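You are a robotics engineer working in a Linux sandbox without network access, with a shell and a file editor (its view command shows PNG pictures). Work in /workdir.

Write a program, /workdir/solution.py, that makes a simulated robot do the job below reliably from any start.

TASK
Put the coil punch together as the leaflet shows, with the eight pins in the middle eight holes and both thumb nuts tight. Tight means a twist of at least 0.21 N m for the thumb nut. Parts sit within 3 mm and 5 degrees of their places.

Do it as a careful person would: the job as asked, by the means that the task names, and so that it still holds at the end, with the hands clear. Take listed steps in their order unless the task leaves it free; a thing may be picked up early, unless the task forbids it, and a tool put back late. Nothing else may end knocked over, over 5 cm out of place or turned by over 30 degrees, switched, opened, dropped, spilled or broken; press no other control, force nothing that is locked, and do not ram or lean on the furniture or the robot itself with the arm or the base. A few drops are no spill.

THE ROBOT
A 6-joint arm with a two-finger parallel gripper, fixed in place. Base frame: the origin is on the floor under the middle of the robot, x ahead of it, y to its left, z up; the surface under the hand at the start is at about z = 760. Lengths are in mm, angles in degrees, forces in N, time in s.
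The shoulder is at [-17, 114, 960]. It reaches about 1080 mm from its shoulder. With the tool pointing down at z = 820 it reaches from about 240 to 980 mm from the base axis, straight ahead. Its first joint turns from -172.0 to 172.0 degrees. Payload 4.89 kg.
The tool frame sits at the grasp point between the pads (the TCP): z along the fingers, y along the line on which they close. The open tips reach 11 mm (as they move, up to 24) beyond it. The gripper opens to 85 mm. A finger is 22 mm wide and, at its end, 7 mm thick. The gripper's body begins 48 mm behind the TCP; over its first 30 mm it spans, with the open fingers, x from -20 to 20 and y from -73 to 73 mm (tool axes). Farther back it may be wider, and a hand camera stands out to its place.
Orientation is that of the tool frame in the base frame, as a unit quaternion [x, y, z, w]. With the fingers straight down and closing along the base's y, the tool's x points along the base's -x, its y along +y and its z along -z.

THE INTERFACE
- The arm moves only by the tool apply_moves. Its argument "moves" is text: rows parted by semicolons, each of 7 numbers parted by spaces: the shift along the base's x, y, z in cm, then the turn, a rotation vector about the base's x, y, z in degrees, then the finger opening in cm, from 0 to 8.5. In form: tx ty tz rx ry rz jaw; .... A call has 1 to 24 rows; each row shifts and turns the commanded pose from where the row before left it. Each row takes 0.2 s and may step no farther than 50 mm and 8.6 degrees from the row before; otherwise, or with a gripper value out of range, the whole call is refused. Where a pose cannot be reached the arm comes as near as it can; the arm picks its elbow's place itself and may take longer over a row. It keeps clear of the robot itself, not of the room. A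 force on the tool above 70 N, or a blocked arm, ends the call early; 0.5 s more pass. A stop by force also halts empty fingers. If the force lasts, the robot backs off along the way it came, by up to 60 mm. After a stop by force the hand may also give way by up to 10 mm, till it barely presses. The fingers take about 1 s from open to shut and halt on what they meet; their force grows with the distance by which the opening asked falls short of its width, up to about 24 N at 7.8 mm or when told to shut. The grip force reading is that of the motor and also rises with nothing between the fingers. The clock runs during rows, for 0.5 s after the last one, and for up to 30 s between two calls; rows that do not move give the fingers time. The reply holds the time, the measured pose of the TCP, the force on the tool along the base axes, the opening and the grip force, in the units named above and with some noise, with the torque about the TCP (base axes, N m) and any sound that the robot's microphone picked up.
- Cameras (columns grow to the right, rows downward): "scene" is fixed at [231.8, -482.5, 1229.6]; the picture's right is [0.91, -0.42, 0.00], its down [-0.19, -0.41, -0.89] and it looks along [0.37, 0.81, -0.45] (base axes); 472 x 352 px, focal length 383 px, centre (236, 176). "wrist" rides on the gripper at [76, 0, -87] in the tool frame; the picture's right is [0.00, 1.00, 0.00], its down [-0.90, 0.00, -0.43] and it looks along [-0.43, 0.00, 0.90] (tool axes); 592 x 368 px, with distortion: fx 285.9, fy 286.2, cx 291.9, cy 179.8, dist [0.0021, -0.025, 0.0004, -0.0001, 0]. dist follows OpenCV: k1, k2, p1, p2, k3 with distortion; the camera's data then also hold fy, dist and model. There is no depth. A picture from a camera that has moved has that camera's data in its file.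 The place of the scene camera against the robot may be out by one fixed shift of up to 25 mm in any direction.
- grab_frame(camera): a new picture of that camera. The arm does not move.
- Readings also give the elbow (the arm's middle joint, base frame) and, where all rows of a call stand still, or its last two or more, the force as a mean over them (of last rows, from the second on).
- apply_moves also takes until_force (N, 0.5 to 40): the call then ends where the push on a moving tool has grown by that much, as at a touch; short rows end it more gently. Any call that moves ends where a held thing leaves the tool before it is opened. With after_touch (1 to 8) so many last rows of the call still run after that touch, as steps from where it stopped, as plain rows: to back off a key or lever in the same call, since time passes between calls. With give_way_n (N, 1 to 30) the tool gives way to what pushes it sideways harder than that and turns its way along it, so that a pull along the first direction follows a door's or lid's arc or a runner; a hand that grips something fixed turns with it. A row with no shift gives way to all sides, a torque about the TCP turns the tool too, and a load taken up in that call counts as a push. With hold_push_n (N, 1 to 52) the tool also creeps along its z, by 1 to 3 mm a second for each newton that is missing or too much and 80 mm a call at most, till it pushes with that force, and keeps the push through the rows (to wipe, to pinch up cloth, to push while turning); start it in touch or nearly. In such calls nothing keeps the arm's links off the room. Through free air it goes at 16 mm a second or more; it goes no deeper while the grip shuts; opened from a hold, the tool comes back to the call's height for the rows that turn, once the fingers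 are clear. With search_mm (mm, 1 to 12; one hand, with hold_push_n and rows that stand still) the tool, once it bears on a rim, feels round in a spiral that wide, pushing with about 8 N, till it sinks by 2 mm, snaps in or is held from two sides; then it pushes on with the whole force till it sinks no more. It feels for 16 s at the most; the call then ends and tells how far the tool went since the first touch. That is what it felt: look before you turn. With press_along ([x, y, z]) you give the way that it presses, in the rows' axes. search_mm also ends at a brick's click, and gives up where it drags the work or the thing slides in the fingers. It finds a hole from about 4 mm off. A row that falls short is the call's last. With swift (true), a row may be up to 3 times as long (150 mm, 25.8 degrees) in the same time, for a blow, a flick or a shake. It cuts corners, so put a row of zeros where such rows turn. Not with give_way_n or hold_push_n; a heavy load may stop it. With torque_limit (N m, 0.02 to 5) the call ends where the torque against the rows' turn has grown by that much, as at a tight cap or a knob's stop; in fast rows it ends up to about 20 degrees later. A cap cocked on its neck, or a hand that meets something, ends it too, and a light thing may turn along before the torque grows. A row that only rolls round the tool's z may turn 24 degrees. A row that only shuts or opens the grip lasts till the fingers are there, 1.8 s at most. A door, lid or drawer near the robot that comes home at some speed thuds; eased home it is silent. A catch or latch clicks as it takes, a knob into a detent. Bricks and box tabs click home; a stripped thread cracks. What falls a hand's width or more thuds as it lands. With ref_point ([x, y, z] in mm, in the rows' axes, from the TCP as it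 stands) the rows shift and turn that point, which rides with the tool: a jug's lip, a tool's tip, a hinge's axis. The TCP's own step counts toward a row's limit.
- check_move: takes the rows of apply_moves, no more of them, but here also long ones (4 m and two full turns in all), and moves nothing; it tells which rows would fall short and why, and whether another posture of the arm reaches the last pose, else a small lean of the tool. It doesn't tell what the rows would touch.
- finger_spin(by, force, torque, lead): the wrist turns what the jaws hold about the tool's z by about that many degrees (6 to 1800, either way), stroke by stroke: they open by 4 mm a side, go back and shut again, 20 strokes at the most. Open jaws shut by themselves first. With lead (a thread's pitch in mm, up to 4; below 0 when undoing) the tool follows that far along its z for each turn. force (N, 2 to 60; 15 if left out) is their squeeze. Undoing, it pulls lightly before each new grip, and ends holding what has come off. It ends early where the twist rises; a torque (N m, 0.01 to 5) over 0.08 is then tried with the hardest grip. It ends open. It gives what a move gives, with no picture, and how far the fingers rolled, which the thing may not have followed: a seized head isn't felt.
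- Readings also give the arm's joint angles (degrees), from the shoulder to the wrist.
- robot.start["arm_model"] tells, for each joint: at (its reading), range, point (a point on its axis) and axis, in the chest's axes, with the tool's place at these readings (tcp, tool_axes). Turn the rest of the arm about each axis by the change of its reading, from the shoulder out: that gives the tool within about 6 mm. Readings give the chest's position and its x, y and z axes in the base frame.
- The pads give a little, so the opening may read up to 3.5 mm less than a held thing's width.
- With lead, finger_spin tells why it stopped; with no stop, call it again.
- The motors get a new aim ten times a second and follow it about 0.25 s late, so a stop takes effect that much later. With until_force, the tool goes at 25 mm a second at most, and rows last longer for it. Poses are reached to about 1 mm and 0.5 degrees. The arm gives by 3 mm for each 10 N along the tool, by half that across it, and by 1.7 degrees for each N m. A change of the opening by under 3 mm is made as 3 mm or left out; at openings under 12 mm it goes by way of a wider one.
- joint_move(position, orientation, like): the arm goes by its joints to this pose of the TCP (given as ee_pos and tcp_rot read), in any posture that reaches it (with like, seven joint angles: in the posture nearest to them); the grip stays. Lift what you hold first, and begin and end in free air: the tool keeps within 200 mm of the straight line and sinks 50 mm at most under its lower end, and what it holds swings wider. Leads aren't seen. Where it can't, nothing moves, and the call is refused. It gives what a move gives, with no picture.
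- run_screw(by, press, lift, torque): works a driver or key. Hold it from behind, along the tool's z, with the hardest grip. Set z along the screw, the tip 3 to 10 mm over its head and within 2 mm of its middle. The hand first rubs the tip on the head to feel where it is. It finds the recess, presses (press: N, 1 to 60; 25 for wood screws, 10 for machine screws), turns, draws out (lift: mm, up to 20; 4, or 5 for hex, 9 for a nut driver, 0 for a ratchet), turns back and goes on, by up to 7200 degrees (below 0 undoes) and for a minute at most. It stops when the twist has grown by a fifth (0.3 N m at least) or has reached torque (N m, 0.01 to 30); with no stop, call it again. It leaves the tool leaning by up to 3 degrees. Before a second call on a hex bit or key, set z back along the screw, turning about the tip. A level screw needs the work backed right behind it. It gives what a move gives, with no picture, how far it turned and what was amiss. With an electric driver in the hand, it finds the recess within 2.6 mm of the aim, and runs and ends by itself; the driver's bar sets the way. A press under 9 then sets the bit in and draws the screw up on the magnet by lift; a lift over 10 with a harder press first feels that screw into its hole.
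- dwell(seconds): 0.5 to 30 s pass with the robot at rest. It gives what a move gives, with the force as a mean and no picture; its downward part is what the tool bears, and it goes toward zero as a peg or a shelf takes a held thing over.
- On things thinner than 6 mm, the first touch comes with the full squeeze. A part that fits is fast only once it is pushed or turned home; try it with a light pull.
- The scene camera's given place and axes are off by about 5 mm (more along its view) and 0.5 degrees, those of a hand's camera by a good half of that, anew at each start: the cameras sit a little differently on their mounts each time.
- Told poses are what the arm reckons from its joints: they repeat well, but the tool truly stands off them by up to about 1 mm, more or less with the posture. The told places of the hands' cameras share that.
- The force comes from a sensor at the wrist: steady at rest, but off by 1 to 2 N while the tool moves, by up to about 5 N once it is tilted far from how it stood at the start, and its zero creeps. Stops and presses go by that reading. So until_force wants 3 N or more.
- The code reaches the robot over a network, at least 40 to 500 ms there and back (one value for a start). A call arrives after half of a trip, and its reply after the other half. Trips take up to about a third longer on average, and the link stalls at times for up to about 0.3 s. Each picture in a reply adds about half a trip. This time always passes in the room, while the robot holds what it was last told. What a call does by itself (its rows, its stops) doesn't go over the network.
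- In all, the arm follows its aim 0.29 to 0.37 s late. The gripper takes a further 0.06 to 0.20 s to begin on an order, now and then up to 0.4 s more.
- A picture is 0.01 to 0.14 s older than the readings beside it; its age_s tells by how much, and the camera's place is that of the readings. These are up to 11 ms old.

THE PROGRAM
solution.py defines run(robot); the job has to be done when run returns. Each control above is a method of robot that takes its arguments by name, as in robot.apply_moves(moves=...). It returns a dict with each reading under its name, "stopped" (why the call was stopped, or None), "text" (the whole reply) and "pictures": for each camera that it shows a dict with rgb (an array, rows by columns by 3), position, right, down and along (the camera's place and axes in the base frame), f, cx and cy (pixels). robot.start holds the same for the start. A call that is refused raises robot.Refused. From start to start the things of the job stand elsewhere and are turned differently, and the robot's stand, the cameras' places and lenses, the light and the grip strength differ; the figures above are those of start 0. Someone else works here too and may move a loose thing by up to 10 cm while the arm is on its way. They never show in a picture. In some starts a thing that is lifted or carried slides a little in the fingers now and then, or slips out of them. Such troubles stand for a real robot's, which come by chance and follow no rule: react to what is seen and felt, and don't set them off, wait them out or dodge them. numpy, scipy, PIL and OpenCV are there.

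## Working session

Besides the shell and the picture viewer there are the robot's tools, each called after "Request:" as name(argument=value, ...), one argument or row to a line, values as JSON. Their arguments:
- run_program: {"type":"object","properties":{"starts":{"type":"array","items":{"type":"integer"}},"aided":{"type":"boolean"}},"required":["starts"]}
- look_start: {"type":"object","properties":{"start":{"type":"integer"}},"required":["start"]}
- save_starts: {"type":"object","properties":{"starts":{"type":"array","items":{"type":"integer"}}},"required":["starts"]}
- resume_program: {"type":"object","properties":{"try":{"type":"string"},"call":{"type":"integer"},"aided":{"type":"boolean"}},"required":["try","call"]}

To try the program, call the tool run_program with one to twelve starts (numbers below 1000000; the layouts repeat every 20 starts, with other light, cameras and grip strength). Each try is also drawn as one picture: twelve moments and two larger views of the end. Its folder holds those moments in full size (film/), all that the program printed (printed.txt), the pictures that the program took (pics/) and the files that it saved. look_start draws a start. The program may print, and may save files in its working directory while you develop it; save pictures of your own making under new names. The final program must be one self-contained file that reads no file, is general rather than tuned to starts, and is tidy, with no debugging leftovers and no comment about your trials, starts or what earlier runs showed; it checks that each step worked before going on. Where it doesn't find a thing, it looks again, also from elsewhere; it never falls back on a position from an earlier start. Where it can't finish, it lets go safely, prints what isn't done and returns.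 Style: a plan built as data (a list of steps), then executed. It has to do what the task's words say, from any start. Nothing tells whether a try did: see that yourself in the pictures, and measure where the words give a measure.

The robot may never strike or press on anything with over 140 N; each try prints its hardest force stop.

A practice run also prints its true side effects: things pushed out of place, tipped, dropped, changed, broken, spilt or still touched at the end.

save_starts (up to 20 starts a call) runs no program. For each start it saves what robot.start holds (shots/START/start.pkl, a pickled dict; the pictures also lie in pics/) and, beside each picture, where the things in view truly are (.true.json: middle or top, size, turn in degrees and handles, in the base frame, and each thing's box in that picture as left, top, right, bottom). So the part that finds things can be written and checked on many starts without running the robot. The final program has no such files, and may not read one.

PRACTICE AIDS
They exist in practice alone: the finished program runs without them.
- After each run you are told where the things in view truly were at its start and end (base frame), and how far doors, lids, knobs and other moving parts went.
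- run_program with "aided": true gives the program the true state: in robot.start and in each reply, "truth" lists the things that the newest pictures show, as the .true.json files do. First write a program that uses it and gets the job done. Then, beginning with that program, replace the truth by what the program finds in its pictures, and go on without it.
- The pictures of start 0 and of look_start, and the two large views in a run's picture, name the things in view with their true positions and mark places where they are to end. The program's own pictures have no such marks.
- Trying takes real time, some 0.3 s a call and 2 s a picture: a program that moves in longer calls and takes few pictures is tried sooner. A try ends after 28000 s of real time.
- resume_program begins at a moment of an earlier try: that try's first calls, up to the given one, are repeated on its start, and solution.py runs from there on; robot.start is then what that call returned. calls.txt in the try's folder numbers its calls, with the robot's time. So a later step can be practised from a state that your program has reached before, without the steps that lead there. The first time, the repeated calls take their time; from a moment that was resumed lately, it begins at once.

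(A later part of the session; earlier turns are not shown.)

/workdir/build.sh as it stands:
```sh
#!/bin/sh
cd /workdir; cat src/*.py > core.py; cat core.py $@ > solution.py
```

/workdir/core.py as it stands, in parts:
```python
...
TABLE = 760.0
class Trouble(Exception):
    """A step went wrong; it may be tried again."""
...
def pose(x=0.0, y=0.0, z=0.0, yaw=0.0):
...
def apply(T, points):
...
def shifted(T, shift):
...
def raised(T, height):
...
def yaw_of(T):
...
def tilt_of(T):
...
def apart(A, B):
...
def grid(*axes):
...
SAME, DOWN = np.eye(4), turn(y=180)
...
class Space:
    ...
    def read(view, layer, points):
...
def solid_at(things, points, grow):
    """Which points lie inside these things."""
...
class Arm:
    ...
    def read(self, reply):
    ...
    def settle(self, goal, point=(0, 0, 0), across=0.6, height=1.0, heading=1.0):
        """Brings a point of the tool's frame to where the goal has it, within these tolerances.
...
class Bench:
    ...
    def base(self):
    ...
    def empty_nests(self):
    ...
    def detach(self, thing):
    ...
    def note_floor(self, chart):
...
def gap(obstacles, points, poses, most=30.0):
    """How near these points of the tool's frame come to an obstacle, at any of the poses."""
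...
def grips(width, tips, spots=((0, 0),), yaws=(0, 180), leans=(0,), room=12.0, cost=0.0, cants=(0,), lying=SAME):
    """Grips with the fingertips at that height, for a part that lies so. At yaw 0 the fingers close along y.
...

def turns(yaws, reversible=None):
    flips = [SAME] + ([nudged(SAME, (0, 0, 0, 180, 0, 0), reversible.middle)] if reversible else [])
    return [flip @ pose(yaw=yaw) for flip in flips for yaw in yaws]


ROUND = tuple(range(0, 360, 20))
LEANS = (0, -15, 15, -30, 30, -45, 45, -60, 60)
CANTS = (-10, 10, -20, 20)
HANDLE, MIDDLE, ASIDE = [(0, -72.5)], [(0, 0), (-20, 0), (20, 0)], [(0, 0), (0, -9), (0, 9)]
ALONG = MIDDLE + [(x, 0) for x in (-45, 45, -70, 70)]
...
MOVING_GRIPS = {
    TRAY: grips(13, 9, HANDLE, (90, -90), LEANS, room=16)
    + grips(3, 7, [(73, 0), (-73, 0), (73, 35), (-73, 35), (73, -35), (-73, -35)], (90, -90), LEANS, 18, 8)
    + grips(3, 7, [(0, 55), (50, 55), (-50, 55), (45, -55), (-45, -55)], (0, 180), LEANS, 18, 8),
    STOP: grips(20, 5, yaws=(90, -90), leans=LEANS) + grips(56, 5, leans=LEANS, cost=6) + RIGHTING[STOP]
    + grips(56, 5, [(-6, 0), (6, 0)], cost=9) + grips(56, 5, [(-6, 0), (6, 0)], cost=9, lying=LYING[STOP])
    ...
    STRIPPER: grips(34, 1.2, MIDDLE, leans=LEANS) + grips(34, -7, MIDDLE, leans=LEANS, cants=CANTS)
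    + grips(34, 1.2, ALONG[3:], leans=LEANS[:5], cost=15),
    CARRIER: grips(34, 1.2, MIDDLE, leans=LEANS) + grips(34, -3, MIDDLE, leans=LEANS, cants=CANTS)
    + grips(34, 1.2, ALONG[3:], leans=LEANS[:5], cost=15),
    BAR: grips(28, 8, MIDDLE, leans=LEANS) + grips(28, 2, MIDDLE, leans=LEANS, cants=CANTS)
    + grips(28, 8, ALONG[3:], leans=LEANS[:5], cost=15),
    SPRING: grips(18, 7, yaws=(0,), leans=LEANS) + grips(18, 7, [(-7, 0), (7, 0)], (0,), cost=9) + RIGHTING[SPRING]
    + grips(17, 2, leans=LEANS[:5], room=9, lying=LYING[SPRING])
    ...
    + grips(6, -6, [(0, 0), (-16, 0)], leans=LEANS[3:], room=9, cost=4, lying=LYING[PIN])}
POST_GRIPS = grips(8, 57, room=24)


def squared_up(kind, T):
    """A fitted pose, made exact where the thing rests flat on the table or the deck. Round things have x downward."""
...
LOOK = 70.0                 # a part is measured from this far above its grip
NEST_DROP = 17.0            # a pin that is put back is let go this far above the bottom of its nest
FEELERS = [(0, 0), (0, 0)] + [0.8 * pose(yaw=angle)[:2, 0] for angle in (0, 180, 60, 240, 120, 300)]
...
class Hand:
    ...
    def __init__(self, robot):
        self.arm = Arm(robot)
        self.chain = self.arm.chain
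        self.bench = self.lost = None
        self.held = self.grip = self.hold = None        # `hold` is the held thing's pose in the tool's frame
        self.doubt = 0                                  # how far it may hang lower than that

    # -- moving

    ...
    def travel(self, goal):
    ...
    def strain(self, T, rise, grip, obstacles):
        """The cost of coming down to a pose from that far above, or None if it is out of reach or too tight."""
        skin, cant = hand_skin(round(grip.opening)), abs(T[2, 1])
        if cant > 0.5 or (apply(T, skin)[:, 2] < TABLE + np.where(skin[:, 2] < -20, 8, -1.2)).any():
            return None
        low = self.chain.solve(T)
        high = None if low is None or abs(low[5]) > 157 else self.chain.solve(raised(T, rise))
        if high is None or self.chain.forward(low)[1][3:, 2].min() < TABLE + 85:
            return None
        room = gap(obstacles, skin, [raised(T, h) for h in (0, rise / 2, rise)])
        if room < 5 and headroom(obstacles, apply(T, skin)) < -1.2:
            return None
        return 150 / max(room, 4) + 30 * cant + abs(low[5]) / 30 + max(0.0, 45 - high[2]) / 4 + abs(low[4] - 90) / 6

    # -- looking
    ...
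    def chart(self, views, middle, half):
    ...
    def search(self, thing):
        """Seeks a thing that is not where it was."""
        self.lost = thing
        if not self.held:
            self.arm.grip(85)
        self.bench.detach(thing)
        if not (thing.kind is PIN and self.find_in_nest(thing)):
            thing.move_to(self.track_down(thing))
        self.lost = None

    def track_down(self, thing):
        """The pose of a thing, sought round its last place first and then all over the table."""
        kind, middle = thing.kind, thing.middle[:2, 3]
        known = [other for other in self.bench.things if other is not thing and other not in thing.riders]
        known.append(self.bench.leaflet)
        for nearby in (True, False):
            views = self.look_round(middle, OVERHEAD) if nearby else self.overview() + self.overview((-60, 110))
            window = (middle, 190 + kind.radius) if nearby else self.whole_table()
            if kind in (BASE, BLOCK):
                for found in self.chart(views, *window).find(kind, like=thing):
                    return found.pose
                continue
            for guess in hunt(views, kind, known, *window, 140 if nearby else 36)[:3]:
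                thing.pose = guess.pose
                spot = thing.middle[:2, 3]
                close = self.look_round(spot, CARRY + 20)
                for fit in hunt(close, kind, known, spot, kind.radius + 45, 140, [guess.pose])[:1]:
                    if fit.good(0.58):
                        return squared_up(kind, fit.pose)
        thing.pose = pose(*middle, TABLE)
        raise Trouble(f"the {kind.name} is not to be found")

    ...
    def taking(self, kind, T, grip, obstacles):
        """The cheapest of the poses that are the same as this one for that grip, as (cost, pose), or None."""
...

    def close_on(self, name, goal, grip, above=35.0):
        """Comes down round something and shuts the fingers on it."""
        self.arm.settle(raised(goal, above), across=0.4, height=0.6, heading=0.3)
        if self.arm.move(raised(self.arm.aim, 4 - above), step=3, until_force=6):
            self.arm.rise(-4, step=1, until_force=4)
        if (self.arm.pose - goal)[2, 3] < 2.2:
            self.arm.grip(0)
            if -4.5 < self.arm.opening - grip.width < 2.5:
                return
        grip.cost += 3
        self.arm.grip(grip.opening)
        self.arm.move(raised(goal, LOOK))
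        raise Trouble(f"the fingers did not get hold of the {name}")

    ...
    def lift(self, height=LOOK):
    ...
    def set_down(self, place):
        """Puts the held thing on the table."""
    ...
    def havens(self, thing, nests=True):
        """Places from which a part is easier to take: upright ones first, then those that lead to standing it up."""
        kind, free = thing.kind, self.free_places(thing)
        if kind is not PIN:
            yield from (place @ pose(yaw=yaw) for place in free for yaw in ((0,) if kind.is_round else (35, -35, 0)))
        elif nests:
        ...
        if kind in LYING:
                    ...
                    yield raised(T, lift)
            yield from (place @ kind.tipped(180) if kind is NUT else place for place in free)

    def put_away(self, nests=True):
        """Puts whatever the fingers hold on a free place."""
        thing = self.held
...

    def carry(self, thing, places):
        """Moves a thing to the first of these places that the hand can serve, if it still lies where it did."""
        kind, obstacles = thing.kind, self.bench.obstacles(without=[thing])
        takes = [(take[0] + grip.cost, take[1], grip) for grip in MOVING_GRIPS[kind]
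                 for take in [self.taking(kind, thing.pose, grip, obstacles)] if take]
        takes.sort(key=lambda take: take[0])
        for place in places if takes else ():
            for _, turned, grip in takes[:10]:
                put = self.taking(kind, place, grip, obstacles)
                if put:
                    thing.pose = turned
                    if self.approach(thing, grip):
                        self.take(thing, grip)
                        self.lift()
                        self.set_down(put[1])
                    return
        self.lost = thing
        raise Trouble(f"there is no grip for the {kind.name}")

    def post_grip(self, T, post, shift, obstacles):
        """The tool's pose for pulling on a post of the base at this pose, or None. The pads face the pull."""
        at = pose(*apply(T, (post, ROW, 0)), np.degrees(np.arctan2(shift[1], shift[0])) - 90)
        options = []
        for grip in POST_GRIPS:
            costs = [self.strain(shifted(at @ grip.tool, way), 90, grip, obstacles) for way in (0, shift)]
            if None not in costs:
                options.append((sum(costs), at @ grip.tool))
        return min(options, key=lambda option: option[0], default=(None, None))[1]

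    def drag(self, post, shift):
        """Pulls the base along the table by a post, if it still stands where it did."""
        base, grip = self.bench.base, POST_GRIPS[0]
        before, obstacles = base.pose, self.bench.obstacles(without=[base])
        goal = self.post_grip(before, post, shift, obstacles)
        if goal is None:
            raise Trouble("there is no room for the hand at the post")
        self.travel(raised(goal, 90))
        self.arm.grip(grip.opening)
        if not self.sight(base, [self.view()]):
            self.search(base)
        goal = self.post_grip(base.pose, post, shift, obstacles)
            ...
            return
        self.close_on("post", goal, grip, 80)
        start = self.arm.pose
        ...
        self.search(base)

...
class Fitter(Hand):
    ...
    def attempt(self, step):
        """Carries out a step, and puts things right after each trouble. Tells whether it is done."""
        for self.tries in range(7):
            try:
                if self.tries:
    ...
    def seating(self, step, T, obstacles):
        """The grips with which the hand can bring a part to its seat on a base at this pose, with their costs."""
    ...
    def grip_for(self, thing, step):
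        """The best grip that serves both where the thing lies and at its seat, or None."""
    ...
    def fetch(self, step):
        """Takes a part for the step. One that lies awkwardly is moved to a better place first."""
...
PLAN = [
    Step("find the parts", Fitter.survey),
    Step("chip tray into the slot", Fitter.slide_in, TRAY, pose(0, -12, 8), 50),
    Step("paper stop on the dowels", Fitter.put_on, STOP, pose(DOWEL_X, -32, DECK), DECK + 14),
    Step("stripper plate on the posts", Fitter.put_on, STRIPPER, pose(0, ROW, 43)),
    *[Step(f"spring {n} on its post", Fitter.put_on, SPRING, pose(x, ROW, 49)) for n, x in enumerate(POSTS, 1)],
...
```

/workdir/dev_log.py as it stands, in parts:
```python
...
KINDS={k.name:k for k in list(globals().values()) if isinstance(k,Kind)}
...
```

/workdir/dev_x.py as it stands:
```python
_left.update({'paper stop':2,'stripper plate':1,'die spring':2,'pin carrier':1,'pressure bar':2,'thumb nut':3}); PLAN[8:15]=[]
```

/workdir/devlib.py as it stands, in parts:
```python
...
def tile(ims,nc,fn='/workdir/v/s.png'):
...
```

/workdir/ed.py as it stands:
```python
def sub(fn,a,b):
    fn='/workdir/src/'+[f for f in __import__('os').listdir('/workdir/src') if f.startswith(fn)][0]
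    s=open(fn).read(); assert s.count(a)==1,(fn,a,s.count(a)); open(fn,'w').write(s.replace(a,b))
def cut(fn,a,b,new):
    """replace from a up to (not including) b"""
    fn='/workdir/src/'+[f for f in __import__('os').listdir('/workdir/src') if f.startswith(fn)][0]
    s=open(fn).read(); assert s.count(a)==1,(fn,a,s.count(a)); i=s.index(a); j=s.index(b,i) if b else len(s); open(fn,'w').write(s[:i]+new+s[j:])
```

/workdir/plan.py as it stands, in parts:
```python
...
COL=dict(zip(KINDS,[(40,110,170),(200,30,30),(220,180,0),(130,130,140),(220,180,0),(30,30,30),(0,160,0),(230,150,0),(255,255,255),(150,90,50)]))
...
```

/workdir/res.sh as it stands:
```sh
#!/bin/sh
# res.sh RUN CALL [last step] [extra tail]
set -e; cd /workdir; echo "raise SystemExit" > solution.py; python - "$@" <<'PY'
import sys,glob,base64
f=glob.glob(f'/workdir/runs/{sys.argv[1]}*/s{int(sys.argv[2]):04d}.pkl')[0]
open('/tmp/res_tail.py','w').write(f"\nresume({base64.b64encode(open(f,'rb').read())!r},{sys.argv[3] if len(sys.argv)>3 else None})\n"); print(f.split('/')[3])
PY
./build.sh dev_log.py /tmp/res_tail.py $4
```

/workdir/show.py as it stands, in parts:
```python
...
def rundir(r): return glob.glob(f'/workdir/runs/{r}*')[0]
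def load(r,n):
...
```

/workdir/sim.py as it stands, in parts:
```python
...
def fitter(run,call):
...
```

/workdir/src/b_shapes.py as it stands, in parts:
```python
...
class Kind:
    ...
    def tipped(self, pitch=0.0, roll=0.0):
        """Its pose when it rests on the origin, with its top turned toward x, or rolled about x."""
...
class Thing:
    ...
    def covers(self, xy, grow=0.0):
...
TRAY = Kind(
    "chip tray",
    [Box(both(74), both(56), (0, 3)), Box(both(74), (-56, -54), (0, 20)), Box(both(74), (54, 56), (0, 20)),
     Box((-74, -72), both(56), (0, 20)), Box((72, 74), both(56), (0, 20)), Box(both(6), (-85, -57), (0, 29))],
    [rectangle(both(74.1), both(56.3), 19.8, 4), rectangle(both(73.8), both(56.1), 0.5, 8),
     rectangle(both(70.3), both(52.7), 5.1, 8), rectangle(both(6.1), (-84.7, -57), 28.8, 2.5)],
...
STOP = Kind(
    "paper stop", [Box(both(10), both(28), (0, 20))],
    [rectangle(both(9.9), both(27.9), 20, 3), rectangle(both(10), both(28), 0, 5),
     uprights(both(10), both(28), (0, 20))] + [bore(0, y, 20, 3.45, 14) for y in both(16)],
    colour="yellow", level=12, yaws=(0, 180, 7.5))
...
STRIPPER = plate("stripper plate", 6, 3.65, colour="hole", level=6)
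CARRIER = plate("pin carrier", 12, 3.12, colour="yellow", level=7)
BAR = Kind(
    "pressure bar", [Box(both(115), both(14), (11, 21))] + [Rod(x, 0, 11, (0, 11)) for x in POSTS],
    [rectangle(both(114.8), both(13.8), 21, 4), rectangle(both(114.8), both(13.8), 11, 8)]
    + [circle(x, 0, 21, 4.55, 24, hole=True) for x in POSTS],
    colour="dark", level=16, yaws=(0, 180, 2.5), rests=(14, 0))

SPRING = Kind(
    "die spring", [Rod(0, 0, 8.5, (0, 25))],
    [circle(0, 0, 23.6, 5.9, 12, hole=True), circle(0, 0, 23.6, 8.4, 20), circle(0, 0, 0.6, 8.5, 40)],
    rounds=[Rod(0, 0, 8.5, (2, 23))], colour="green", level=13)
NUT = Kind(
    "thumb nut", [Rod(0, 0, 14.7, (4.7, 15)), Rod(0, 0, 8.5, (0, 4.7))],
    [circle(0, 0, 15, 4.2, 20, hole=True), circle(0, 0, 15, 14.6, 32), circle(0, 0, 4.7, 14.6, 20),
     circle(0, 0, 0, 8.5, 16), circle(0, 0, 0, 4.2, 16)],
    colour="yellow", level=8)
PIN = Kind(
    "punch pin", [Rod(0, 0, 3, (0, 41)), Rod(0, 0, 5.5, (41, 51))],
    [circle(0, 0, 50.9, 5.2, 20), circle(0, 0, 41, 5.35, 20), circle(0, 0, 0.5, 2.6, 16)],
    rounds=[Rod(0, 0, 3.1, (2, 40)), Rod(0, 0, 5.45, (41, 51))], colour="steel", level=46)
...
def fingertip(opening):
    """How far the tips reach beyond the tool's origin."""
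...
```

```bash
cd /workdir && python - <<'EOF'
from ed import *
sub('f','''    + grips(34, 1.2, ALONG[3:], leans=LEANS[:5], cost=15),
    BAR:''','''    + grips(34, 1.2, ALONG[3:], leans=LEANS[:5], cost=15) + edge_grips(CARRIER, 12, 6),
    BAR:''')
sub('f','''    + grips(28, 8, ALONG[3:], leans=LEANS[:5], cost=15),
''','''    + grips(28, 8, ALONG[3:], leans=LEANS[:5], cost=15) + edge_grips(BAR, 10, 16),
''')
sub('f','''def turns(yaws, reversible=None):''','''def edge_grips(kind, thickness, height):
    """Grips by the faces of a slab that stands on either long edge; its middle is at that height of the part."""
    return [grip for T in (kind.tipped(roll=90), kind.tipped(roll=-90))
            for grip in grips(thickness, 15, [apply(T, (x, 0, height))[:2] for x, _ in MIDDLE], cants=(0, *CANTS),
                              lying=T)]


def turns(yaws, reversible=None):''')
sub('g','''            yield from (place @ kind.tipped(180) if kind is NUT else place for place in free)
''','''            yield from (place @ kind.tipped(180) if kind is NUT else place for place in free)
        if kind.is_long:
            yield from (place @ kind.tipped(roll=roll) for roll in (45, -45, 62, -62) for place in free)
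''')
cut('g','    def carry(self, thing, places):','    def post_grip(','''    def carry(self, thing, places):
        """Moves a thing to the first of these places that the hand can serve, if it still lies where it did."""
        kind, obstacles = thing.kind, self.bench.obstacles(without=[thing])
        takes = [(take[0] + grip.cost, take[1], grip) for grip in MOVING_GRIPS[kind]
                 for take in [self.taking(kind, thing.pose, grip, obstacles)] if take]
        takes.sort(key=lambda take: take[0])
        for place in places if takes else ():
            for _, turned, grip in takes:
                put = self.taking(kind, place, grip, obstacles)
                if put:
                    thing.pose = turned
                    if self.approach(thing, grip):
                        self.take(thing, grip)
                        self.lift()
                        self.set_down(put[1])
                    return
        self.rake(thing)

    def rake(self, thing):
        """Draws a thing that no grip fits toward open ground, with the shut fingers pressed on it."""
        skin, obstacles = thing.skin, self.bench.obstacles(without=[thing])
        beside = cKDTree(obstacles.data[obstacles.data[:, 2] > skin[:, 2].min() + 2.5])
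        ways = [pose(yaw=heading)[:3, 0] * RAKE for heading in ROUND]
        way = max(ways, key=lambda way: sum(gap(beside, skin, [pose(*way * share)]) for share in (0.2, 0.5, 1)))
        spots = skin[np.argsort(np.linalg.norm(skin - raised(thing.middle, 40)[:3, 3], axis=1))[:40:4]]
        goals = [pose(*spot, yaw) @ FINGERTIPS.tool for spot in spots for yaw in ROUND]
        costs = [[self.strain(shifted(T, shift), LOOK, FINGERTIPS, obstacles) for shift in (0, way)] for T in goals]
        options = [(sum(cost) + 2 * apart(T, thing.middle), T) for cost, T in zip(costs, goals) if None not in cost]
        self.lost = thing
        if not options:
            raise Trouble(f"there is no grip for the {thing.kind.name}")
        self.travel(raised(min(options, key=lambda option: option[0])[1], LOOK))
        self.arm.grip(0)
        if self.arm.rise(10 - LOOK, step=3, until_force=4):
            self.arm.rise(-16, step=1, until_force=4)
        self.arm.move(shifted(self.arm.aim, way), step=3, hold_push_n=6)
        self.arm.move(raised(self.arm.pose, LOOK), step=20)
        self.search(thing)

''')
sub('g','''NEST_DROP = 17.0 ''','''RAKE = 45.0                 # a part that cannot be gripped is drawn this far
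NEST_DROP = 17.0 ''')
sub('f','''POST_GRIPS = grips(8, 57, room=24)
''','''POST_GRIPS = grips(8, 57, room=24)
FINGERTIPS = grips(0, 0, room=0)[0]
''')
EOF
./build.sh dev_log.py
cat > t_cov.py <<'EOF'
from sim import *
import collections
rng=np.random.default_rng(int(sys.argv[2]) if sys.argv[2:] else 0)
REST={TRAY:[SAME],STOP:[SAME,STOP.tipped(90)],STRIPPER:[SAME],CARRIER:[SAME,SAME,CARRIER.tipped(roll=90)],BAR:[SAME,BAR.tipped(roll=90),BAR.tipped(roll=-90)],SPRING:[SAME,SPRING.tipped(90),SPRING.tipped(90)],NUT:[SAME,NUT.tipped(180),NUT.tipped(180)],PIN:[PIN.tipped(86.5)]}
def states(run):
    out={}
    for f in sorted(glob.glob(f'/workdir/runs/{run}/s*.pkl')):
        i,d=pickle.load(open(f,'rb'))
        if d and i<len(PLAN) and i not in out and not d['held']: out[i]=int(f[-8:-4])
    return out
def drop(kind,T,things):
    T=T.copy(); T[2,3]+=0
    others=[t for t in things if apart(t.pose,T)<t.kind.radius+kind.radius+60]
    z=150
    sk=apply(T,kind.skin)
    while z>0 and not solid_at(others,sk+(0,0,z-1),0).any(): z-=1
    if z>0:
        s=sk+(0,0,z); touch=s[solid_at(others,s-(0,0,1.5),0)]
        c=(raised(T,z)@kind.middle)[:2,3]
        if len(touch)<2 or np.linalg.norm(touch[:,:2].mean(0)-c)>(22 if kind.radius<50 else 15) or np.ptp(touch[:,:2],axis=0).max()<6: return None
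    return raised(T,z)
def trial(run,i,call):
    f,_=fitter(run,call); b=f.bench; st=PLAN[i]; msg=[]
    th=min(b.loose(st.kind),key=lambda p:apart(p.pose,b.base.pose@st.seat)); b.detach(th)
    room=b.room([])
    for _ in range(200):
        s=rng.uniform(); p=th.pose[:2,3]*s+(b.base.pose@st.seat)[:2,3]*(1-s)+rng.normal(size=2)*(30 if st.kind.radius>20 else 55)
        T=drop(st.kind,pose(*p,TABLE,rng.uniform(0,360) if st.kind.radius<50 else yaw_of(th.pose)*s+(1-s)*yaw_of(b.base.pose)+rng.normal()*20)@REST[st.kind][rng.integers(len(REST[st.kind]))],[t for t in b.things if t is not th])
        if T is not None and room(apply(T,st.kind.skin)).min()>0: break
    else: return
    th.pose=squared_up(st.kind,T); T0=th.pose
    b.things=[t for t in b.things if t is th or t.kind is not st.kind or t in b.base.riders or st.kind is not PIN or True]
    def approach(t,g):
        W=t.pose@g.tool; msg.append('l%.0f w%.0f'%(180-tilt_of(W),g.width)); f.t=t; return True
    def sd(p):
        msg.append('->t%.0f'%tilt_of(p))
        if f.t.kind is PIN and p[2,3]>TABLE+NEST_DROP: p=raised(p,-NEST_DROP)
        if f.t.kind.is_long and tilt_of(p)>30: p=pose(*p[:2,3],TABLE,yaw_of(p))
        f.t.pose=squared_up(f.t.kind,raised(p,0 if tilt_of(p)<5 else TABLE-apply(p,f.t.kind.skin)[:,2].min()))
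    class A:
        jaw=0; pose=aim=SAME
        def grip(s,*a): pass
        def rise(s,*a,**k): return True
        def move(s,T,**k):
            if 'hold_push_n' in k: th.pose=shifted(th.pose,T[:3,3]); msg.append('RAKE')
    f.approach=approach; f.take=lambda *a:0; f.lift=lambda *a:0; f.set_down=sd; f.arm=A(); f.travel=lambda g:0; f.search=lambda t:0
    loose=b.loose; b.loose=lambda *k:[th]
    t=time.time()
    try:
        f.fetch(st); res='ok'
    except Trouble as e: res='FAIL '+str(e)
    rel=inv(b.base.pose)@T0@st.kind.middle
    print(run,st.kind.name,res,'at',(T0@st.kind.middle)[:3,3].round(),'base',rel[:2,3].round(),'t%.0f'%tilt_of(T0),'; '.join(msg),'%.0fs'%(time.time()-t),flush=True)
runs=[d.split('/')[-1] for d in sorted(glob.glob('/workdir/runs/03[1-38]*')) if len(glob.glob(d+'/s*.pkl'))>12]
for n in range(int(sys.argv[1])):
    run=runs[rng.integers(len(runs))]; S=states(run); S.pop(0,0); S.pop(1,0)
    i=list(S)[rng.integers(len(S))]
    trial(run,i,S[i])
EOF
(OMP_NUM_THREADS=1 timeout 500 python t_cov.py 100 0 > /tmp/c0.txt 2>&1 &  OMP_NUM_THREADS=1 timeout 500 python t_cov.py 100 1 > /tmp/c1.txt 2>&1; wait); cat /tmp/c[01].txt | wc -l; cat /tmp/c[01].txt | grep -v ' ok ' | cut -c1-200; grep -h RAKE /tmp/c[01].txt | grep ' ok ' | cut -c1-200
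```

```text
200
038_start42 punch pin FAIL the punch pin cannot be taken at [609. 147. 765.] base [ 202. -106.] t86 l15 w11; ->t0; l26 w11; ->t0; l26 w11; ->t0; l26 w11; ->t0; l26 w11; ->t0; l26 w11; ->t0; l26 w11; -
031_start46 punch pin FAIL there is no grip for the punch pin at [953. 178. 765.] base [110. 223.] t86  5s
038_start42 punch pin FAIL the punch pin cannot be taken at [701. 164. 793.] base [179. -15.] t86 l25 w11; ->t0; l26 w11; ->t0; l26 w11; ->t0; l26 w11; ->t0; l26 w11; ->t0; l26 w11; ->t0; l26 w11; ->t
038_start42 punch pin FAIL the punch pin cannot be taken at [769. 123. 765.] base [216.  55.] t86 l15 w11; ->t0; l26 w11; ->t0; l26 w11; ->t0; l26 w11; ->t0; l26 w11; ->t0; l26 w11; ->t0; l26 w11; ->t
038_start47 die spring ok at [644.   4. 796.] base [ 252. -140.] t90 RAKE; l45 w18; ->t0; l0 w18 11s
033_start52 punch pin ok at [731. -34. 765.] base [150. -15.] t86 RAKE; l15 w11; ->t0; l0 w11 10s
031_start57 punch pin ok at [581. 200. 765.] base [-52.  93.] t86 RAKE; l15 w11; ->t0; l0 w11 9s
038_start42 punch pin ok at [833. 226. 765.] base [110. 113.] t86 RAKE; l20 w51; ->t86; l15 w11; ->t0; l0 w11 12s
031_start54 pressure bar ok at [835. 296. 774.] base [-156.   35.] t90 RAKE; l0 w10; ->t62; l0 w28 6s
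031_start54 punch pin ok at [761.  54. 765.] base [ 66. -88.] t86 RAKE; l15 w11; ->t0; l0 w11 8s
031_start59 punch pin ok at [562. 218. 765.] base [-44.  80.] t86 RAKE; l15 w11; ->t0; l0 w11 6s
033_start54 punch pin ok at [822. 140. 805.] base [ -6. -11.] t86 RAKE; l15 w11; ->t0; l0 w11 22s
031_start46 punch pin ok at [812. 269. 765.] base [ 8. 90.] t86 RAKE; l15 w11; ->t0; l0 w11 12s
031_start57 punch pin ok at [663. 225. 851.] base [-78.  11.] t86 RAKE; l15 w11; ->t0; l0 w11 19s
031_start54 pressure bar ok at [802. 271. 774.] base [-138.   -3.] t90 RAKE; l20 w10; ->t45; l0 w28 7s
031_start46 punch pin ok at [817. 185. 765.] base [92. 89.] t86 RAKE; l0 w6; ->t86; l15 w11; ->t0; l0 w11 13s
031_start46 punch pin ok at [775. 130. 765.] base [143.  42.] t86 RAKE; l0 w51; ->t86; l15 w11; ->t0; l0 w11 10s
031_start54 punch pin ok at [846. -15. 765.] base [151. -19.] t86 RAKE; l0 w6; ->t86; l15 w11; ->t0; l0 w11 8s
038_start43 punch pin ok at [576. -99. 765.] base [-19. 206.] t86 RAKE; l0 w51; ->t86; l15 w11; ->t0; l0 w11 7s
```

```bash
cd /workdir && cat > t_x.py <<'EOF'
from sim import *
import sys
sys.argv=['x','0']
exec(open('t_cov.py').read().split('runs=[')[0])
S=states('038_start42'); print(S)
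for i in range(7,15):
    if i not in S: continue
    f,_=fitter('038_start42',S[i]); b=f.bench; st=PLAN[i]
    out=[]
    for nest in b.empty_nests():
        th=Thing(PIN,nest); out.append(bool(f.grip_for(th,st)))
    ob=b.obstacles(without=[b.base,*b.base.riders])
    print(i,out,[round(c) for c,g in f.seating(st,b.base.pose,ob)],[bool(f.grip_for(p,st)) for p in b.loose(PIN)])
print([(t.kind.name,t.pose[:3,3].round()) for t in b.things if t.kind is not PIN])
EOF
OMP_NUM_THREADS=1 python t_x.py
```

```text
{1: 35, 2: 106, 3: 289, 4: 378, 5: 527, 6: 570, 7: 636, 15: 664, 11: 1024}
7 [] [7, 14] [True, True, True, True, True, True, True, True]
11 [False] [] [False, False, False, False, False, False, False]
[('punch base', array([727., 343., 760.])), ('chip tray', array([715., 343., 768.])), ('pin block', array([673., 100., 760.])), ('pin carrier', array([753., 340., 835.])), ('stripper plate', array([752., 341., 803.])), ('pressure bar', array([725., 420., 938.])), ('paper stop', array([699., 407., 800.])), ('thumb nut', array([555.,  58., 760.])), ('thumb nut', array([578.,  -6., 760.])), ('die spring', array([746., 243., 809.])), ('die spring', array([758., 439., 809.]))]
```

```bash
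cd /workdir && python - <<'EOF'
from ed import *
sub('f','FINGERTIPS = grips(0, 0, room=0)[0]','RAKING_GRIPS = grips(0, 0, yaws=ROUND, leans=(0, 25), room=0)')
cut('g','        spots = skin[np.argsort(np.linalg.norm(skin - raised','        self.lost = thing\n        if not options','''        top = raised(thing.middle, 40)[:3, 3]
        options = []
        for spot, grip in product(skin[np.argsort(np.linalg.norm(skin - top, axis=1))[:40:5]], RAKING_GRIPS):
            goal = pose(*spot) @ grip.tool
            costs = [self.strain(shifted(goal, shift), LOOK, grip, obstacles) for shift in (0, way)]
            if None not in costs:
                options.append((sum(costs) + 3 * grip.cost + 2 * np.linalg.norm(spot - top), goal))
''')
sub('g','step=3, hold_push_n=6)','step=3, hold_push_n=6, press_along=[0, 0, -1])')
EOF
./lg 038_start46 | grep 'HUNT\|TROUBLE\|DROP\|==' | tail -22 | cut -c1-150 | head -14; ls runs/038_start46/s*
```

```text
[153] DROP paper stop 5 10 [689.7 235.6 940.]
[153] TROUBLE the paper stop has slipped out of the fingers
[164] HUNT paper stop [32, 33, 34] [788. 125. 772.] t2 y64 0.96/256
[174] HUNT paper stop [35, 36, 37] [789. 125. 769.] t1 y64 0.96/294
[174] == 2 paper stop on the dowels t=348 cpu=71
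[174] TROUBLE there is no grip for the paper stop
[186] HUNT paper stop [38, 39, 40] [789. 126. 772.] t8 y64 0.91/311
[196] HUNT paper stop [41, 42, 43] [789. 125. 769.] t0 y64 0.96/292
[196] == 2 paper stop on the dowels t=402 cpu=88
[196] TROUBLE there is no grip for the paper stop
[208] HUNT paper stop [44, 45, 46] [790. 126. 770.] t8 y64 0.88/315
[218] HUNT paper stop [47, 48, 49] [789. 125. 769.] t1 y-116 0.96/292
[218] == 2 paper stop on the dowels t=456 cpu=105
[218] TROUBLE there is no grip for the paper stop
runs/038_start46/s0000.pkl
runs/038_start46/s0035.pkl
runs/038_start46/s0084.pkl
runs/038_start46/s0118.pkl
runs/038_start46/s0174.pkl
runs/038_start46/s0196.pkl
runs/038_start46/s0218.pkl
runs/038_start46/s0240.pkl
runs/038_start46/s0262.pkl
runs/038_start46/s0263.pkl
runs/038_start46/solution.py
```

```bash
cd /workdir && ./res.sh 038_start46 174 3 && python -c "import ast;ast.parse(open('solution.py').read())"
```

```text
038_start46
```

Request:
resume_program(
  try="038_start46",
  call=174,
)

```text
start 46: the program ran to its end; ended at 504 s after 69 calls; force stops 0; side effects: none; picture: runs/042_start46/film.png
truly, at the start (base frame, mm): punch base middle [721.0, 270.0, 823.0], turned -85.0 degrees; chip tray middle [1043.0, 63.0, 775.0], turned 10.0 degrees; paper stop middle [665.0, -159.0, 770.0], turned 94.0 degrees; stripper plate middle [623.0, 588.0, 777.0], turned -91.0 degrees; pin carrier middle [688.0, 587.0, 780.0], turned -91.0 degrees; pressure bar middle [753.0, 587.0, 784.0], turned -91.0 degrees; punch pin middle [836.0, 129.0, 790.0], turned -92.0 degrees; punch pin middle [834.0, 99.0, 790.0], turned -92.0 degrees; punch pin middle [833.0, 69.0, 790.0], turned -92.0 degrees; punch pin middle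 [832.0, 39.0, 790.0], turned -92.0 degrees; punch pin middle [872.0, 128.0, 790.0], turned -92.0 degrees; punch pin middle [870.0, 98.0, 790.0], turned -92.0 degrees; punch pin middle [869.0, 68.0, 790.0], turned -92.0 degrees; punch pin middle [868.0, 38.0, 790.0], turned -92.0 degrees; die spring middle [886.0, -66.0, 772.0], turned 131.0 degrees; die spring middle [871.0, 361.0, 772.0], turned -127.0 degrees
truly, at the end (base frame, mm): punch base middle [721.0, 270.0, 823.0], turned -85.0 degrees; chip tray middle [695.0, 266.0, 783.0], turned -85.0 degrees; paper stop middle [684.0, 330.0, 810.0], turned -85.0 degrees; stripper plate middle [623.0, 588.0, 777.0], turned -91.0 degrees; pin carrier middle [688.0, 587.0, 780.0], turned -91.0 degrees; pressure bar middle [753.0, 587.0, 784.0], turned -91.0 degrees; punch pin middle [836.0, 129.0, 790.0], turned -92.0 degrees; punch pin middle [834.0, 99.0, 790.0], turned -92.0 degrees; punch pin middle [833.0, 69.0, 790.0], turned -92.0 degrees; punch pin middle [832.0, 39.0, 790.0], turned -92.0 degrees; punch pin middle [872.0, 128.0, 790.0], turned -92.0 degrees; punch pin middle [870.0, 98.0, 790.0], turned -92.0 degrees; punch pin middle [869.0, 68.0, 790.0], turned -92.0 degrees; punch pin middle [868.0, 38.0, 790.0], turned -92.0 degrees; die spring middle [886.0, -66.0, 772.0], turned 131.0 degrees; die spring middle [871.0, 361.0, 772.0], turned -127.0 degrees
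The coil punch is put together.
```

```bash
cd /workdir && ./lg 042_start46 | grep -v settle | cut -c1-170 | head -30
```

```text
[174] == 2 paper stop on the dowels t=349 cpu=1
[179] move 20 {4} OK z 54.7 F [-0.3 0. -0.4] M [0. -0.06 0.01] w 0.0
[180] move 16 {4} STOP row 15: F z 43.8 F [-0.7 -0.4 -0.2] M [0.05 -0.1 0.02] w 0.0
[181] move 16 {'hold_push_n': 6, 'press_along': [0, 0, -1]} OK z 43.9 F [0.4 1.4 6.1] M [0. -0.09 -0.01] w 0.0
[192] HUNT paper stop [0, 1, 2] [755. 97. 771.] t2 y64 0.91/327
[202] HUNT paper stop [3, 4, 5] [754. 97. 769.] t1 y64 0.94/321
[206] fit measure paper stop [6] d [0.58 0.2 -0.52 0. 0. -0.05] at [753.8 97.2 759.5] -116.29 sup 0.99/99
[206] take paper stop w 20 tilt 0 tool tilt 0
[215] move 11 {6} OK z 33.0 F [-0.3 -0.6 0.3] M [0.07 -0.05 0.] w 32.0
[216] move 4 {4} OK z 29.0 F [0. 0. 0.3] M [0. 0. 0.02] w 32.0
[218] move 6 {25} OK z 58.7 F [-0.8 -0.1 -0.4] M [0. -0.11 -0.02] w 20.1
[222] fit weigh_up paper stop [7] d [0.02 -0.07 0.5 -0.06 -0.42 0.28] at [693.2 277.1 906.4] -85.12 sup 0.90/72
[222] fit measure punch base [7] d [-0.37 0.35 0.28 0. -0. 0.1] at [720.5 270. 759.8] -85.03 sup 0.96/281
[236] move 9 {5} OK z 78.3 F [0.1 -0.6 -0.1] M [0.07 0.02 0.01] w 20.1
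[237] move 2 {5} OK z 72.9 F [-0.6 -0.3 -0.2] M [0.04 -0.07 0.02] w 20.1
[238] move 5 {3} STOP row 5: F z 69.4 F [-0.3 0.1 0.7] M [-0.02 -0.07 0.] w 20.1
[241] fit leave paper stop [8] d [-0.15 0.3 -0.41 -0.13 -0.03 0.31] at [683.5 329.7 799.4] -84.73 sup 0.96/93
[242] move 5 {30} OK z 173.2 F [-0.5 0.1 -0.8] M [-0.03 -0.07 -0.01] w 31.6
[243] move 1 {30} OK z 210.0 F [0. -0.5 -1.1] M [0.05 0. -0.01] w 31.6
[243] END
```

```bash
cd /workdir && ls runs/033_start54/s* runs/033_start52/s* | tr '\n' ' ' | sed 's/runs\/033_start//g'; ./lg 033_start54 | grep '== 1[4-7]'; echo "_left.update({'pressure bar':2,'thumb nut':4})" > dev_x.py; ./res.sh 033_start54 $(./lg 033_start54 | grep '== 15' | head -1 | sed 's/^.\([0-9]*\).*/\1/') None "dev_chaos.py dev_x.py"
```

```text
52/s0000.pkl 52/s0035.pkl 52/s0113.pkl 52/s0148.pkl 52/s0179.pkl 52/s0215.pkl 52/s0237.pkl 52/s0269.pkl 52/s0309.pkl 52/s0352.pkl 52/s0378.pkl 52/s0394.pkl 52/s0431.pkl 52/s0466.pkl 52/s0498.pkl 52/s0528.pkl 52/s0551.pkl 52/s0600.pkl 52/s0627.pkl 52/s0649.pkl 52/s0679.pkl 52/s0727.pkl 52/solution.py 54/s0000.pkl 54/s0039.pkl 54/s0122.pkl 54/s0144.pkl 54/s0168.pkl 54/s0199.pkl 54/s0247.pkl 54/s0286.pkl 54/s0304.pkl 54/s0333.pkl 54/s0359.pkl 54/s0385.pkl 54/s0417.pkl 54/s0446.pkl 54/s0475.pkl 54/s0501.pkl 54/s0525.pkl 54/s0552.pkl 54/s0582.pkl 54/s0617.pkl 54/s0629.pkl 54/solution.py [501] == 14 pin 8 in its hole t=1002 cpu=58
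[525] == 15 pressure bar on the posts t=1048 cpu=60
[552] == 16 thumb nut 1 tight t=1099 cpu=61
[582] == 17 thumb nut 2 tight t=1312 cpu=63
[617] == 17 thumb nut 2 tight t=1532 cpu=65
033_start54
```

Request:
resume_program(
  try="033_start54",
  call=525,
  aided=true,
)

```text
start 54: the program ran to its end; ended at 1292 s after 103 calls; force stops 0; side effects: none; picture: runs/043_start54/film.png
truly, at the start (base frame, mm): punch base middle [833.0, 137.0, 823.0], turned -78.0 degrees; chip tray middle [917.0, -126.0, 775.0], turned -100.0 degrees; paper stop middle [672.0, 57.0, 770.0], turned -113.0 degrees; stripper plate middle [716.0, 445.0, 777.0], turned -92.0 degrees; pin carrier middle [781.0, 443.0, 780.0], turned -92.0 degrees; pressure bar middle [846.0, 440.0, 784.0], turned -92.0 degrees; punch pin middle [757.0, -78.0, 790.0], turned -91.0 degrees; punch pin middle [756.0, -108.0, 790.0], turned -91.0 degrees; punch pin middle [756.0, -138.0, 790.0], turned -91.0 degrees; punch pin middle [755.0, -168.0, 790.0], turned -91.0 degrees; punch pin middle [793.0, -78.0, 790.0], turned -91.0 degrees; punch pin middle [792.0, -108.0, 790.0], turned -91.0 degrees; punch pin middle [792.0, -138.0, 790.0], turned -91.0 degrees; punch pin middle [791.0, -168.0, 790.0], turned -91.0 degrees; die spring middle [669.0, 194.0, 772.0], turned -58.0 degrees; die spring middle [1055.0, -63.0, 772.0], turned 11.0 degrees
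truly, at the end (base frame, mm): punch base middle [833.0, 137.0, 823.0], turned -78.0 degrees; chip tray middle [808.0, 132.0, 783.0], turned -78.0 degrees; paper stop middle [789.0, 192.0, 810.0], turned -78.0 degrees; stripper plate middle [858.0, 142.0, 806.0], turned -78.0 degrees; pin carrier middle [857.0, 142.0, 840.0], turned -78.0 degrees; pressure bar middle [828.0, 367.0, 773.0], turned -113.0 degrees; punch pin middle [851.0, 174.0, 831.0], turned 102.0 degrees; punch pin middle [856.0, 149.0, 831.0], turned 102.0 degrees; punch pin middle [861.0, 124.0, 831.0], turned 102.0 degrees; punch pin middle [866.0, 99.0, 831.0], turned 42.0 degrees; punch pin middle [848.0, 186.0, 831.0], turned 142.0 degrees; punch pin middle [853.0, 161.0, 831.0], turned 142.0 degrees; punch pin middle [858.0, 136.0, 831.0], turned 142.0 degrees; punch pin middle [864.0, 112.0, 831.0], turned 22.0 degrees; die spring middle [837.0, 238.0, 821.0], turned -66.0 degrees; die spring middle [879.0, 47.0, 821.0], turned 68.0 degrees
pressure bar on the posts: the pressure bar has slipped out of the fingers
pressure bar on the posts: the fingers did not get hold of the pressure bar
pressure bar on the posts: the fingers did not get hold of the pressure bar
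pressure bar on the posts: the fingers did not get hold of the pressure bar
pressure bar on the posts: the fingers did not get hold of the pressure bar
pressure bar on the posts: the fingers did not get hold of the pressure bar
pressure bar on the posts: the fingers did not get hold of the pressure bar
Not done: pressure bar on the posts; thumb nut 1 tight; thumb nut 2 tight
```

```bash
cd /workdir; ./lg 043_start54 | grep -v settle | cut -c1-170 | head -36; cat > t_x.py <<'EOF'
from show import *
for n in range(4,9):
    d=pickle.load(open(f'{rundir("043")}/v{n:03d}.pkl','rb'))
    print(n,[(t['centre'],t.get('tilt'),t['yaw']) for t in d['truth'] or [] if t['name']=='pressure bar'])
EOF
python t_x.py
```

```text
[525] == 15 pressure bar on the posts t=1049 cpu=1
[529] fit measure pressure bar [0] d [-0.2 0.35 -0.72 -0. 0. -0.01] at [845.9 440.4 773.3] 87.42 sup 0.94/174
[529] take pressure bar w 28 tilt 0 tool tilt 0
[531] move 11 {6} OK z 49.5 F [0.9 -0.6 1.2] M [0.11 0.14 0.02] w 39.7
[532] move 4 {4} OK z 45.1 F [0.8 0. 0.3] M [-0.01 0.12 0.01] w 39.7
[534] move 6 {25} OK z 75.3 F [0.3 -0.4 -2.] M [0. 0.08 -0.04] w 27.9
[537] SOUND thud
[538] DROP pressure bar 6 24 [821.2 323.7 942.2]
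[538] TROUBLE the pressure bar has slipped out of the fingers
[549] HUNT pressure bar [1, 2, 3] [831. 369. 784.] t174 y-113 0.89/367
[559] HUNT pressure bar [4, 5, 6] [832. 370. 772.] t1 y-113 0.84/602|[847. 407. 771.] t1 y67 0.58/552
[559] == 15 pressure bar on the posts t=1141 cpu=64
[563] fit measure pressure bar [7] d [0.05 0.93 -0.28 -0. 0. -0.04] at [831.5 370.5 759.7] 67.13 sup 0.74/174
[563] take pressure bar w 28 tilt 0 tool tilt 0
[568] move 11 {6} OK z 36.2 F [0.8 -0.3 2.2] M [0.16 0.12 -0.01] w 40.3
[569] move 4 {4} STOP row 4: F z 36.2 F [0.9 -0.4 1.8] M [0.15 0.16 -0.02] w 40.3
[571] TROUBLE the fingers did not get hold of the pressure bar
[572] move 9 {30} OK z 172.4 F [0.7 -0.9 0.1] M [0.14 0.13 0.] w 40.3
[572] == 15 pressure bar on the posts t=1194 cpu=65
[576] fit measure pressure bar [8] d [-0.2 -0.15 0.09 -0. 0. -0.07] at [831.3 370.3 759.8] -112.94 sup 0.71/174
[576] take pressure bar w 28 tilt 0 tool tilt 0
[579] move 11 {6} OK z 36.3 F [0.7 -1.1 3.] M [0.14 0.15 0.01] w 40.3
[580] move 4 {4} STOP row 4: F z 36.3 F [0.7 -0.8 2.] M [0.14 0.11 0.] w 40.3
[582] TROUBLE the fingers did not get hold of the pressure bar
[583] move 9 {30} OK z 172.1 F [0.5 -1.2 0.3] M [0.15 0.08 0.01] w 40.3
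[583] == 15 pressure bar on the posts t=1213 cpu=65
[587] fit measure pressure bar [9] d [-0.33 -0. -0.48 -0. 0. -0.04] at [829.9 369.3 759.3] 67.02 sup 0.70/174
[587] take pressure bar w 28 tilt 0 tool tilt 0
[590] move 11 {6} OK z 36.1 F [0.5 -0.6 3.2] M [0.06 0.15 0.01] w 40.3
[591] move 4 {4} STOP row 4: F z 36.1 F [0.7 -0.4 2.1] M [0.09 0.13 0.] w 40.3
[593] TROUBLE the fingers did not get hold of the pressure bar
[594] move 9 {30} OK z 171.8 F [0.9 -0.6 0.2] M [0.08 0.14 -0.02] w 40.3
[594] == 15 pressure bar on the posts t=1232 cpu=65
[598] fit measure pressure bar [10] d [-0.1 -0.11 0.25 -0. 0. 0.03] at [829.8 368.2 759.6] -112.94 sup 0.68/174
[598] take pressure bar w 28 tilt 0 tool tilt 0
[600] move 11 {6} OK z 36.3 F [0.1 -0.9 3.5] M [0.1 0.12 0.02] w 40.3
4 [([831.0, 370.0, 773.0], 1, -112.0)]
5 [([831.0, 370.0, 773.0], 1, -112.0)]
6 [([831.0, 370.0, 773.0], 1, -112.0)]
7 [([831.0, 370.0, 773.0], 1, -112.0)]
8 [([831.0, 370.0, 773.0], 1, -112.0)]
```

```bash
cd /workdir && python - <<'EOF'
from ed import *
sub('b','colour="dark", level=16, yaws=(0, 180, 2.5), rests=(14, 0))','colour="dark", level=16, yaws=(0, 180, 2.5), rests=(14, 3, 0))')
sub('g','''        self.doubt = 0                                  # how far it may hang lower than that
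''','''        self.doubt = 0                                  # how far it may hang lower than that
        self.misses = []                                # tool poses at which the fingers got no hold
''')
sub('g','''        if cant > 0.5 or (apply(T, skin)''','''        missed = sum(apart(T, miss) < 12 and abs(T[:3, 1] @ miss[:3, 1]) > 0.9 for miss in self.misses)
        if missed > 1 or cant > 0.5 or (apply(T, skin)''')
sub('g','''        return 150 / max(room, 4) + 30 * cant + abs(low[5]) / 30 + max(0.0, 45 - high[2]) / 4 + abs(low[4] - 90) / 6
''','''        posture = abs(low[5]) / 30 + max(0.0, 45 - high[2]) / 4 + abs(low[4] - 90) / 6
        return 150 / max(room, 4) + 30 * cant + 15 * missed + posture
''')
cut('g','    def close_on(self','        self.bench.detach(thing)\n        self.held, self.grip','''    def close_on(self, thing, goal, grip, above=35.0):
        """Comes down round a thing and shuts the fingers on it, if they have got far enough past its top."""
        self.arm.settle(raised(goal, above), across=0.4, height=0.6, heading=0.3)
        if self.arm.move(raised(self.arm.aim, 4 - above), step=3, until_force=6):
            self.arm.rise(-4, step=1, until_force=4)
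        skin = apply(inv(self.arm.pose), thing.skin)
        overlap = fingertip(grip.opening) - skin[abs(skin[:, 0]) < 11, 2].min(initial=100)
        if (self.arm.pose - goal)[2, 3] < 2.2 or overlap > 7:
            self.arm.grip(0)
            if -4.5 < self.arm.opening - grip.width < 2.5:
                return
        self.misses.append(goal)
        self.lost = thing
        self.arm.grip(grip.opening)
        self.arm.move(raised(goal, LOOK))
        raise Trouble(f"the fingers did not get hold of the {thing.kind.name}")

    def take(self, thing, grip):
        self.close_on(thing, thing.pose @ grip.tool, grip)
''')
sub('g','self.close_on("post", goal, grip, 80)','self.close_on(base, goal, grip, 80)')
sub('h','''        for self.tries in range(7):
''','''        self.misses = []
        for self.tries in range(9):
''')
EOF
grep -n "lost" src/*.py | cut -c1-150
```

```text
src/g_hand.py:26:        self.bench = self.lost = None
src/g_hand.py:176:        self.lost = thing
src/g_hand.py:182:        self.lost = None
src/g_hand.py:212:            self.lost = thing
src/g_hand.py:257:        self.lost = thing
src/g_hand.py:425:        self.lost = thing
src/h_work.py:38:        """Draws back. A part that has given trouble twice is put down and looked at afresh; a lost one is sought."""
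src/h_work.py:40:        if self.lost and not self.held:
src/h_work.py:42:            if not (self.lost.kind is step.kind and self.seek_on_guide(self.lost, step)):
src/h_work.py:43:                self.search(self.lost)
src/h_work.py:44:            self.lost = None
src/h_work.py:286:            self.lost = thing
src/h_work.py:291:        """Looks for a part that was lost near its seat, in the seat or on the way into it. Tells whether it is there."""
src/h_work.py:322:            self.lost = self.held
```

```bash
cd /workdir && python - <<'EOF'
from ed import *
sub('g','''                        return squared_up(kind, fit.pose)
''','''                        thing.pose = squared_up(kind, fit.pose)
                        self.bench.note_floor(self.chart(close, spot, kind.radius + 80))
                        return thing.pose
''')
EOF
./build.sh dev_log.py; cat > t_x.py <<'EOF'
from sim import *
from show import load,rundir
import plan
ims=[]
for run,call,ns in [('043_start54',559,(4,5,6)),('038_start46',174,(35,36,37)),('038_start43',320,(55,56,57)),('038_start42',1004,(239,240,241))]:
    f,i=fitter(run,call); b=f.bench; vs=[load(run,n) for n in ns]
    ns_,k,known,mid,half,h=pickle.load(open(f'{rundir(run)}/h{ns[0]:03d}.pkl','rb'))
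    row=[]
    for j in range(2):
        xy=grid(np.arange(mid[0]+200,mid[0]-200,-2),np.arange(mid[1]+200,mid[1]-200,-2)).reshape(200,200,2); im=np.full((200,200,3),90,np.uint8)
        for P,c in ((b.bare,(225,225,225)),(b.foreign,(200,0,200))): im[cKDTree(P).query(xy,distance_upper_bound=3.2)[0]<4]=c
        for t in b.things: im[t.covers(xy)]=plan.COL[t.kind.name]
        row.append(im); b.note_floor(f.chart(vs,mid,KINDS[k].radius+80))
    ims.append(np.vstack(row))
tile(ims,4)
EOF
OMP_NUM_THREADS=1 python t_x.py
```

```text
Traceback (most recent call last):
  File "/workdir/t_x.py", line 10, in <module>
    xy=grid(np.arange(mid[0]+200,mid[0]-200,-2),np.arange(mid[1]+200,mid[1]-200,-2)).reshape(200,200,2); im=np.full((200,200,3),90,np.uint8)
ValueError: cannot reshape array of size 80400 into shape (200,200,2)
```

```bash
cd /workdir && sed -i 's/np.arange(mid\[0\]+200,mid\[0\]-200,-2),np.arange(mid\[1\]+200,mid\[1\]-200,-2)/mid[0]+np.arange(200,-200,-2),mid[1]+np.arange(200,-200,-2)/' t_x.py && OMP_NUM_THREADS=1 python t_x.py && echo done
```

```text
done
```

View /workdir/v/s.png

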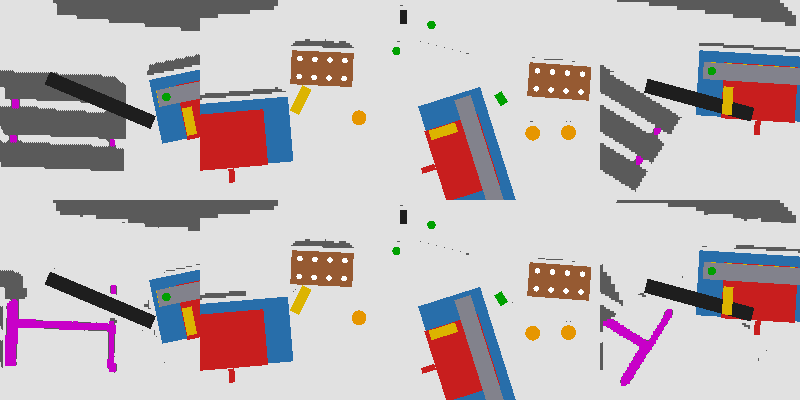

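```bash
cd /workdir && echo "_left.update({'pressure bar':1,'thumb nut':4})" > dev_x.py; ./res.sh 043_start54 559 None "dev_chaos.py dev_x.py"; python - <<'EOF'
import pickle,glob
print(pickle.load(open(glob.glob('/workdir/runs/043*/s0559.pkl')[0],'rb'))[0])
EOF
```

```text
043_start54
15
```

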